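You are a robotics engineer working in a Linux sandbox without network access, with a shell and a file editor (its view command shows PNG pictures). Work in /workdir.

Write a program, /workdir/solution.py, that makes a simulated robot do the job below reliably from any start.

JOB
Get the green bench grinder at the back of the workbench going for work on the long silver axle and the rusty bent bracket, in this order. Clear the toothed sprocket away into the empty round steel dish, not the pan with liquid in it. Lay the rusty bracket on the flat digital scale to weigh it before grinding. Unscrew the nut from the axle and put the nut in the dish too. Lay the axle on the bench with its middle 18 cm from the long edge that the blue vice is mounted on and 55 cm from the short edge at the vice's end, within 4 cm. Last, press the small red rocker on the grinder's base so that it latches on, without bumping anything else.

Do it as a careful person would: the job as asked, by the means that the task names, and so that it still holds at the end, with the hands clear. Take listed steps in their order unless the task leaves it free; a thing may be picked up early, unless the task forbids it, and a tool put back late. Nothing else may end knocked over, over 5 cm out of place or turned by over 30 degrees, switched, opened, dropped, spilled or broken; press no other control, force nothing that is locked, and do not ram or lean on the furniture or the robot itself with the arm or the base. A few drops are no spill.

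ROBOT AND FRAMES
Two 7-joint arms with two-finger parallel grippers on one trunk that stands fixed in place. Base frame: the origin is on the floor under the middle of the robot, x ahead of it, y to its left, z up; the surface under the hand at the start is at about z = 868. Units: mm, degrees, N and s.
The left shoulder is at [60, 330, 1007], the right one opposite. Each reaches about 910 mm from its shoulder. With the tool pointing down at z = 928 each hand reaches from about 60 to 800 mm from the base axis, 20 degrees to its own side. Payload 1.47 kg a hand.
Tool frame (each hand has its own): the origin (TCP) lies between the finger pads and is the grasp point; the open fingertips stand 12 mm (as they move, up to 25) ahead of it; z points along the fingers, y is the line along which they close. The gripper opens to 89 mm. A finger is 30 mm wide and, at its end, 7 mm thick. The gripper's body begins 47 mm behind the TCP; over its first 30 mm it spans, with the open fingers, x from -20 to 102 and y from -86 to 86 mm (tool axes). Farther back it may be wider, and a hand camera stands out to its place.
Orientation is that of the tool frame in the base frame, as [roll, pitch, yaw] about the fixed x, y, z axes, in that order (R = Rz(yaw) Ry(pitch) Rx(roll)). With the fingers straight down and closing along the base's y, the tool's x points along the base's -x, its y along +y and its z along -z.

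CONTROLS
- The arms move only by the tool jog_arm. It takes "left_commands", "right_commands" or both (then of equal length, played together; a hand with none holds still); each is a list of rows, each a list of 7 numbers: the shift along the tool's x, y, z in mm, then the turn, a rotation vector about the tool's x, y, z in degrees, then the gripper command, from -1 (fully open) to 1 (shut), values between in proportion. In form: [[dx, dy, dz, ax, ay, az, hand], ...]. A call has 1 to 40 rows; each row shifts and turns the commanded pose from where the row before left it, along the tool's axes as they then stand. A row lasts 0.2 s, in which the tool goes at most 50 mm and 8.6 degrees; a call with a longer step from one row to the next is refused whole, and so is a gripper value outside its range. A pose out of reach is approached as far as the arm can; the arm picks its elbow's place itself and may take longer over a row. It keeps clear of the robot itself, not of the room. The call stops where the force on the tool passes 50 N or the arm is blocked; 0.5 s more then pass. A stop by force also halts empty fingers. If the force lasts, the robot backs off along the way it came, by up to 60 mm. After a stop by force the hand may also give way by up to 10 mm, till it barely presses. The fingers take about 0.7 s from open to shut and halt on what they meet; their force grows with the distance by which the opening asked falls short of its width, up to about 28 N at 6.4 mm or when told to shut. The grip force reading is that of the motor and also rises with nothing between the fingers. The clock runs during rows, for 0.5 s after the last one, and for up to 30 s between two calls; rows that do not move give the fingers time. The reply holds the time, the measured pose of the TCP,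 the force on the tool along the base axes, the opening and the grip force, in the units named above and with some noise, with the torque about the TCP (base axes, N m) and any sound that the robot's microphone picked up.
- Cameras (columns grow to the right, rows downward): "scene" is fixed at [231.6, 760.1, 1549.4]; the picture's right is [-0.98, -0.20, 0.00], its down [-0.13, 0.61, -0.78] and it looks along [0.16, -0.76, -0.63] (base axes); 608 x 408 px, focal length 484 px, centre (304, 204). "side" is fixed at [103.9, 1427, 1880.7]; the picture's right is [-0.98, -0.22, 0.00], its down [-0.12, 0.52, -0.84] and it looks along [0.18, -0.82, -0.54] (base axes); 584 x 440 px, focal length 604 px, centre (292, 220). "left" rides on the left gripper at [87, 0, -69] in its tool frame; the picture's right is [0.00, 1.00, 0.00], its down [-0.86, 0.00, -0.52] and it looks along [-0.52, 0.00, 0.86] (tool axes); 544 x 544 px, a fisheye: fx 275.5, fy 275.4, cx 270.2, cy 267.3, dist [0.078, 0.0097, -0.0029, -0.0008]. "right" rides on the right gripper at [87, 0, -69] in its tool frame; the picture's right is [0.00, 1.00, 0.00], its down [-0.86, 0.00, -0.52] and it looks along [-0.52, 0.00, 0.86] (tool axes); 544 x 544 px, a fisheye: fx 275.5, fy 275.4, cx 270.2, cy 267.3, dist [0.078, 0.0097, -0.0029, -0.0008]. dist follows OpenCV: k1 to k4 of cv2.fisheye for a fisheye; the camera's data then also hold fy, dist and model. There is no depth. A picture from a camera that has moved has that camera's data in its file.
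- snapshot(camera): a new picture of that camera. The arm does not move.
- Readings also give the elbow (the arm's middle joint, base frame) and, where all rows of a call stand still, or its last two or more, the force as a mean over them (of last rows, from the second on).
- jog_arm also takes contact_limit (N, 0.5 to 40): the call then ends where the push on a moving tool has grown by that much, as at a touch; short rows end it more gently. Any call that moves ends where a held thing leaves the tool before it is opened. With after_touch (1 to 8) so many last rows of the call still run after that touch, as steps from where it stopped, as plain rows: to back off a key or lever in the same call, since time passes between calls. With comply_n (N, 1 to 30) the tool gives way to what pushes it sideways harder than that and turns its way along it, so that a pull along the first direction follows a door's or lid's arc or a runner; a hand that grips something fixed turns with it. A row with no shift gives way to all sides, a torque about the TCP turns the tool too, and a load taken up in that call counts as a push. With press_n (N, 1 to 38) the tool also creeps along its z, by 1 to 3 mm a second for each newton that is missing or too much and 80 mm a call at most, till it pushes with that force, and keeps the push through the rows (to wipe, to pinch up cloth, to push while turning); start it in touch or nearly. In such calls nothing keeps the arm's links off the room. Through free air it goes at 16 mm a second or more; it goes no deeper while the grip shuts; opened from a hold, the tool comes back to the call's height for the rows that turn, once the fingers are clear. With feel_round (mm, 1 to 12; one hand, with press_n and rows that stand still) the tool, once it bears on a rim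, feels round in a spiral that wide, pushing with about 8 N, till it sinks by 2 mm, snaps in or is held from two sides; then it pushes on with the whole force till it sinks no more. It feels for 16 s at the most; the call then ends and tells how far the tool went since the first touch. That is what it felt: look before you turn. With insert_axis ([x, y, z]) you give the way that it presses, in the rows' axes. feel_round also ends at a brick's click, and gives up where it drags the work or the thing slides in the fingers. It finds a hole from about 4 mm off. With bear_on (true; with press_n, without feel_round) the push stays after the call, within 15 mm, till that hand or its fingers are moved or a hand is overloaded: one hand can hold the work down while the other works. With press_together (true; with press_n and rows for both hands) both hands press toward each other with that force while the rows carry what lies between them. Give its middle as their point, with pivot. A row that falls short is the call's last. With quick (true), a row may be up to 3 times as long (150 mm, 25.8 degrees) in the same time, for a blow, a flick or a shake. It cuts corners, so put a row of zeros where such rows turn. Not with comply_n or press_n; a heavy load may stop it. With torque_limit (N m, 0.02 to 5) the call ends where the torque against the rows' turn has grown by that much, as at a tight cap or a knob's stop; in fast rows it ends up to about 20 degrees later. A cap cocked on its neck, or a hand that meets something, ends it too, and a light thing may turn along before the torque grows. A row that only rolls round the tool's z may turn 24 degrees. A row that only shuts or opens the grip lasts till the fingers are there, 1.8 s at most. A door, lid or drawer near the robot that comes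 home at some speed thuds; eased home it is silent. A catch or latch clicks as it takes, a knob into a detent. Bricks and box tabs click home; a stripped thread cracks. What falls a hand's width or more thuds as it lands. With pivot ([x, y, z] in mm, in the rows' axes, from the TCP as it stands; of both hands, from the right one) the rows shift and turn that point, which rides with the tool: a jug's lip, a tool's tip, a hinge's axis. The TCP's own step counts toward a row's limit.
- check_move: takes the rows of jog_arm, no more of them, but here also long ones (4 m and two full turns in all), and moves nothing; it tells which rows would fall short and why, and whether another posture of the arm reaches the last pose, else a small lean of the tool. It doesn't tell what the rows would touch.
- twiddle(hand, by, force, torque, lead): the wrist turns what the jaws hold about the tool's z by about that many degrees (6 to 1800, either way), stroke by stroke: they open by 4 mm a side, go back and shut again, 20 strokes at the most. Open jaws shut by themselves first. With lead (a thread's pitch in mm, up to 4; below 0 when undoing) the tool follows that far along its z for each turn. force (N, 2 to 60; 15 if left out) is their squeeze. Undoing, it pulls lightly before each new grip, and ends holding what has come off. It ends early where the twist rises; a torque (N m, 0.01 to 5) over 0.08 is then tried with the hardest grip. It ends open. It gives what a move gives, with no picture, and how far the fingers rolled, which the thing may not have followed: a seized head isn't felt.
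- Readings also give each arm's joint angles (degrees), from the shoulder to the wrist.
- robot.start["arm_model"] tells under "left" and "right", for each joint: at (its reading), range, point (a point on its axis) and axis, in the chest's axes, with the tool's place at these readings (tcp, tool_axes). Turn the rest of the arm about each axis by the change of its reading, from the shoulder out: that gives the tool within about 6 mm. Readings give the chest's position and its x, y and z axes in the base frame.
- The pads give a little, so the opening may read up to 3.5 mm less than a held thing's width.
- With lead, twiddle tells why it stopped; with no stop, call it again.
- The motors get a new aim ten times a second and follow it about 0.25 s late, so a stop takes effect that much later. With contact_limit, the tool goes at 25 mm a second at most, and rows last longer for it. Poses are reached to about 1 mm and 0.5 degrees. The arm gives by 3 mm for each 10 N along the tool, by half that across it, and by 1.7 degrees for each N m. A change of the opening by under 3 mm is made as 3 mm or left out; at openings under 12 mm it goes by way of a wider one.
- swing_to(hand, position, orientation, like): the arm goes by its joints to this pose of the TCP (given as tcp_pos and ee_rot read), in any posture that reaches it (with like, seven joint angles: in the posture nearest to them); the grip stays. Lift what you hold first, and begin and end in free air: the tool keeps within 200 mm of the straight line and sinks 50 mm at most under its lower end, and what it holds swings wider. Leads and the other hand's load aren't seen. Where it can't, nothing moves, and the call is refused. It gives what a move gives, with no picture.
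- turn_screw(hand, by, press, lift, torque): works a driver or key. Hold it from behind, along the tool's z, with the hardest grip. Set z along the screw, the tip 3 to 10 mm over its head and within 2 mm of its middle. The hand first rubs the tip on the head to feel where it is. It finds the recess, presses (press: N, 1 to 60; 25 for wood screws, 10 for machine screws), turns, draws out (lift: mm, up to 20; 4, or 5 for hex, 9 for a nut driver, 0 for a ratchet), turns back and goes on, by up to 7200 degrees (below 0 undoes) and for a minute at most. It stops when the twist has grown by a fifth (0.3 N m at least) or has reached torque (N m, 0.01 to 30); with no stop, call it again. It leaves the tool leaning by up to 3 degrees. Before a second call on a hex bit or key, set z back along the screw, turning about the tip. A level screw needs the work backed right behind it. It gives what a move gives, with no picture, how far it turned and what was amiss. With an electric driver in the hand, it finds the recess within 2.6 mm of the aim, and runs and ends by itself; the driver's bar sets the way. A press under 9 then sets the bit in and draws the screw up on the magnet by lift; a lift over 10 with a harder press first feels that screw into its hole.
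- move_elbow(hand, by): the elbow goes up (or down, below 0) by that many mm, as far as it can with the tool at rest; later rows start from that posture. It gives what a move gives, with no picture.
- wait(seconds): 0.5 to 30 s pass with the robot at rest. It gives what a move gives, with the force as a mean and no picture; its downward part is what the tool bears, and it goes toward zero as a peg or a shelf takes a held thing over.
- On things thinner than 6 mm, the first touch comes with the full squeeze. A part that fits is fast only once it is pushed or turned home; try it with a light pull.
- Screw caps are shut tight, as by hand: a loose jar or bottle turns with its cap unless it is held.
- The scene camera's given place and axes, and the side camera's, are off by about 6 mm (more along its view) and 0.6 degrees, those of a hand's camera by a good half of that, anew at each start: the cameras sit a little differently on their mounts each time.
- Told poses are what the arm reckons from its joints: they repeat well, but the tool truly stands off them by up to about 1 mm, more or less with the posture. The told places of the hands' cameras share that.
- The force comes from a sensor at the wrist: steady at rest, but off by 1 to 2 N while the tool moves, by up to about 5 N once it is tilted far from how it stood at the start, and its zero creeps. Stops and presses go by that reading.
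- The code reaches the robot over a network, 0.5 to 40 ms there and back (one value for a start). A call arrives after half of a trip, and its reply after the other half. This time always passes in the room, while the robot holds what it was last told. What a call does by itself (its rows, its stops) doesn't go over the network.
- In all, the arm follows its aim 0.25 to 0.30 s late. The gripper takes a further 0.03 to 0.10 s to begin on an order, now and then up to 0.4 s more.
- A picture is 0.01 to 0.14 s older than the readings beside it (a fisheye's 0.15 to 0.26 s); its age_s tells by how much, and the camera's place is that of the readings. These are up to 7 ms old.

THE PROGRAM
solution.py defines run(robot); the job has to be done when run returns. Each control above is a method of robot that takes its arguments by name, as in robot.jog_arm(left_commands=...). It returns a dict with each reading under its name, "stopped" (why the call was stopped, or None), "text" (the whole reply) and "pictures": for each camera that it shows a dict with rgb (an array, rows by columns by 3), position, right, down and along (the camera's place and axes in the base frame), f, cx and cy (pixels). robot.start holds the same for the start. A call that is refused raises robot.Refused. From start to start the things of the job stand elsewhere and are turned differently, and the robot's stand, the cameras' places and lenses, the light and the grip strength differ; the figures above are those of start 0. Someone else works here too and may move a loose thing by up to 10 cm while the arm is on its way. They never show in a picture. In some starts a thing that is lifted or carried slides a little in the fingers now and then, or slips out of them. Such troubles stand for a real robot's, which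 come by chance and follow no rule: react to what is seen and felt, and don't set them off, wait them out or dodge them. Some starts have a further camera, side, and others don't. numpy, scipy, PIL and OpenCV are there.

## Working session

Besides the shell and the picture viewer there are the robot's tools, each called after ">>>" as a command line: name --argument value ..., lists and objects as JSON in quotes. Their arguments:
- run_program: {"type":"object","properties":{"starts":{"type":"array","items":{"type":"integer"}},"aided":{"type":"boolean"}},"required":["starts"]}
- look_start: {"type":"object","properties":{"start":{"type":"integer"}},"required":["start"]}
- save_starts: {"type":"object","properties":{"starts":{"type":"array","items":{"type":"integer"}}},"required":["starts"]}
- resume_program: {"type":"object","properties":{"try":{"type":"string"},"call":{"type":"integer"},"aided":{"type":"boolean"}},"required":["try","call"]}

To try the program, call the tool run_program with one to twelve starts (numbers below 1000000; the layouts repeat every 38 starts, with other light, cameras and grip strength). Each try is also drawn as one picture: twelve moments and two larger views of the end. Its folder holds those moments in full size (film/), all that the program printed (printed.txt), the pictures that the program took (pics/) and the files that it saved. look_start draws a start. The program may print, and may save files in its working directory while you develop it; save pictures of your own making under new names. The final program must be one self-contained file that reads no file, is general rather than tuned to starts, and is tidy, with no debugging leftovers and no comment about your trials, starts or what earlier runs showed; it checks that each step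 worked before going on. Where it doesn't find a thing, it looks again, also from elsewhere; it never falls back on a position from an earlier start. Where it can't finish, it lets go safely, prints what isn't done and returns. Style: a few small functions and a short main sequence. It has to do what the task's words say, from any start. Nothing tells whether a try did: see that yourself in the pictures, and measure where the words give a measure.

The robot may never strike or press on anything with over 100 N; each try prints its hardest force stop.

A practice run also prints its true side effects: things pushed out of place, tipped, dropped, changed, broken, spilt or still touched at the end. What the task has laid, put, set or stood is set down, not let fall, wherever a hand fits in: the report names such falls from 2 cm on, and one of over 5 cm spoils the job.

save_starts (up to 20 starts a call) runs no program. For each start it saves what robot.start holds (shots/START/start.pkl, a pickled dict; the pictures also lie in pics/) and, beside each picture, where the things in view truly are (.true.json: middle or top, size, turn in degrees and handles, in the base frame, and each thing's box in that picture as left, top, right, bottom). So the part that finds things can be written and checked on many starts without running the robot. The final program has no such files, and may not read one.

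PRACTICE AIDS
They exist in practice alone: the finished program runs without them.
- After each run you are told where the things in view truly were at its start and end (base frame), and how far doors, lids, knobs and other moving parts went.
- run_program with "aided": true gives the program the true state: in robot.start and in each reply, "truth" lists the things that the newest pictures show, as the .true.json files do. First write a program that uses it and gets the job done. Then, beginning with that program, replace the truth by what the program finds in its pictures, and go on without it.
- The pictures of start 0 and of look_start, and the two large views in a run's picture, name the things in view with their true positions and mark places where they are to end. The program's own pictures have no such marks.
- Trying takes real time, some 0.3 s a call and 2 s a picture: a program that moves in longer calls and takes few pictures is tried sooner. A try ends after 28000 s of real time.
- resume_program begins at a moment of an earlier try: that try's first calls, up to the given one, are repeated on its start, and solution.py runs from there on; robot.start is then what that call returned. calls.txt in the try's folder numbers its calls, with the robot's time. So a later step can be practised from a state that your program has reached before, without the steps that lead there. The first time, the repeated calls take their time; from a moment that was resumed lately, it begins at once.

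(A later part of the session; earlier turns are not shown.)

View /workdir/v/b.png

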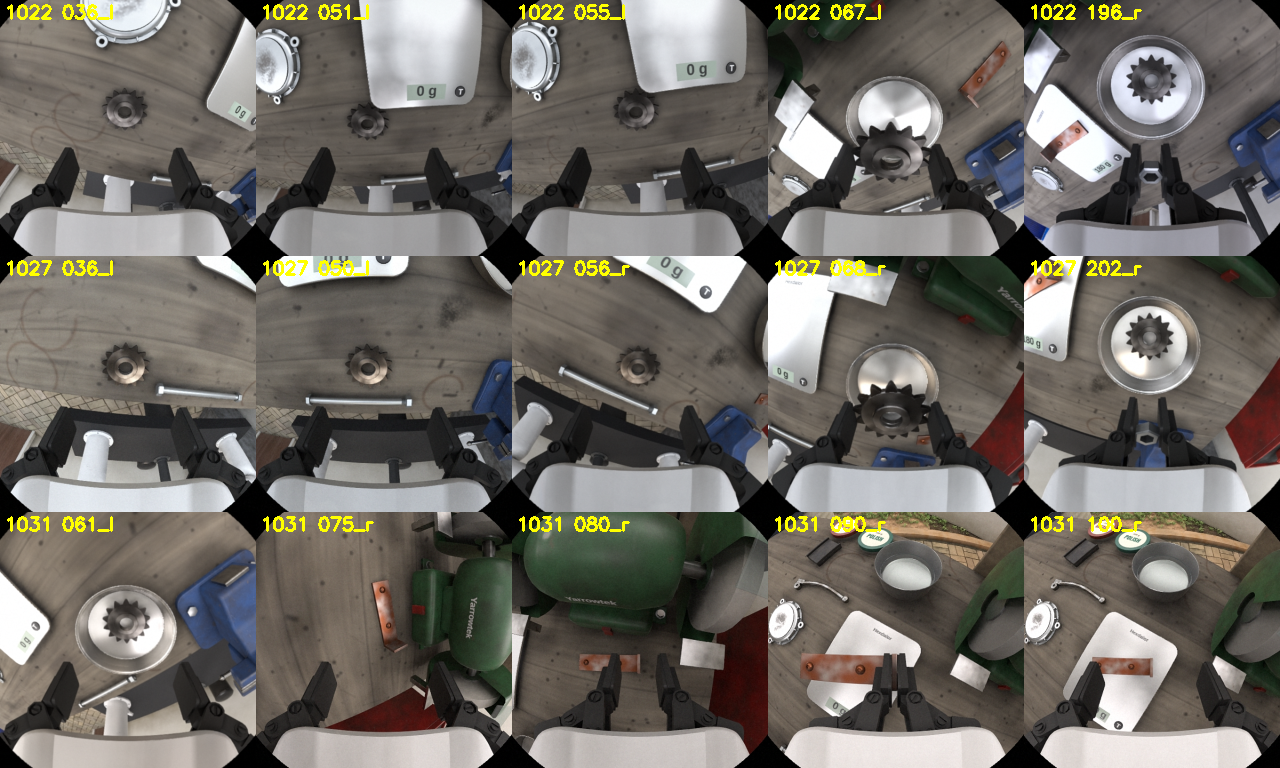

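View /workdir/runs/018_start1053/film.png

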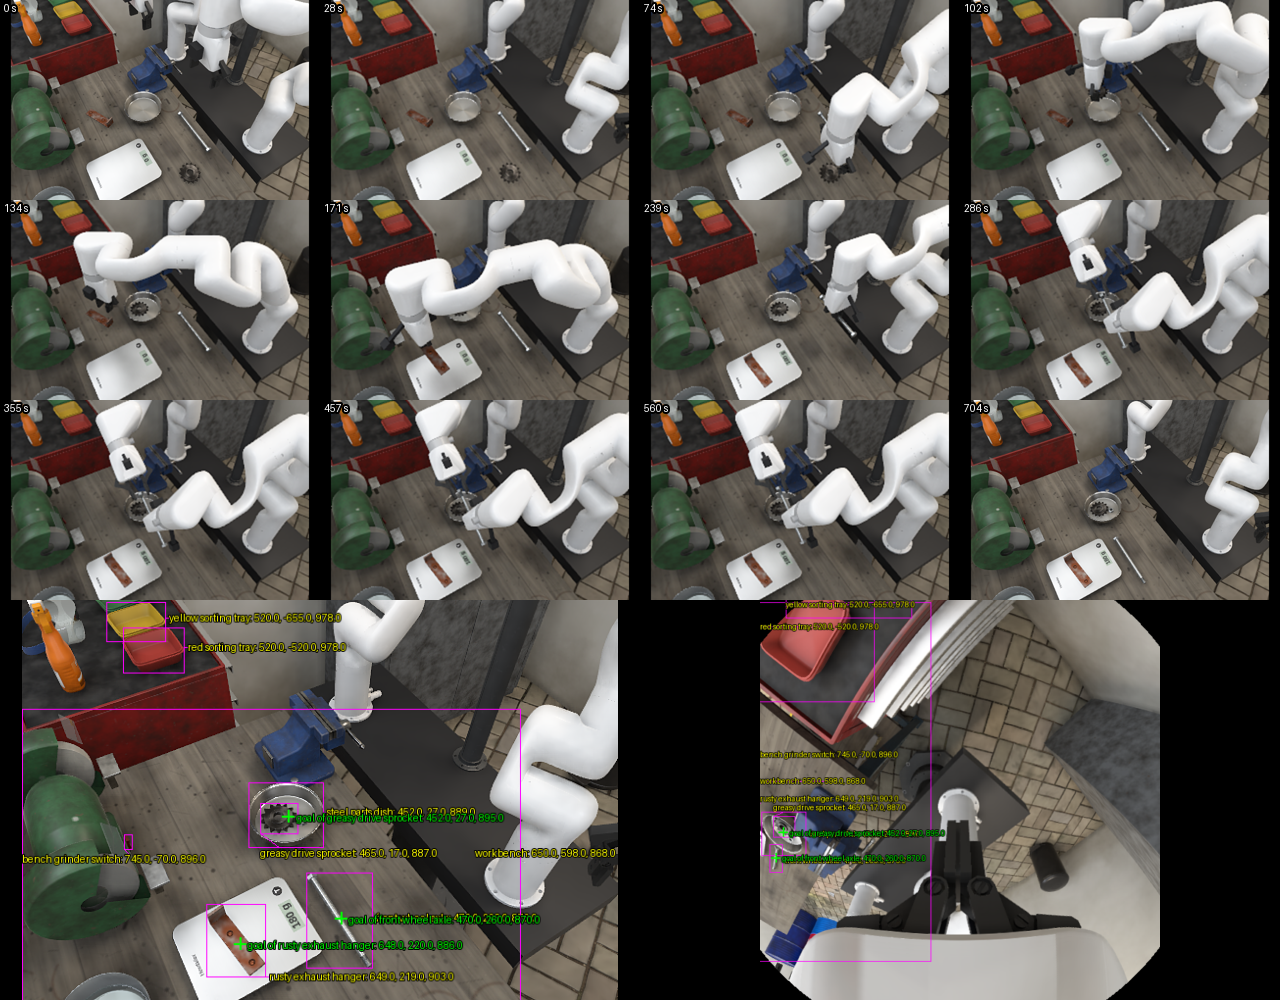

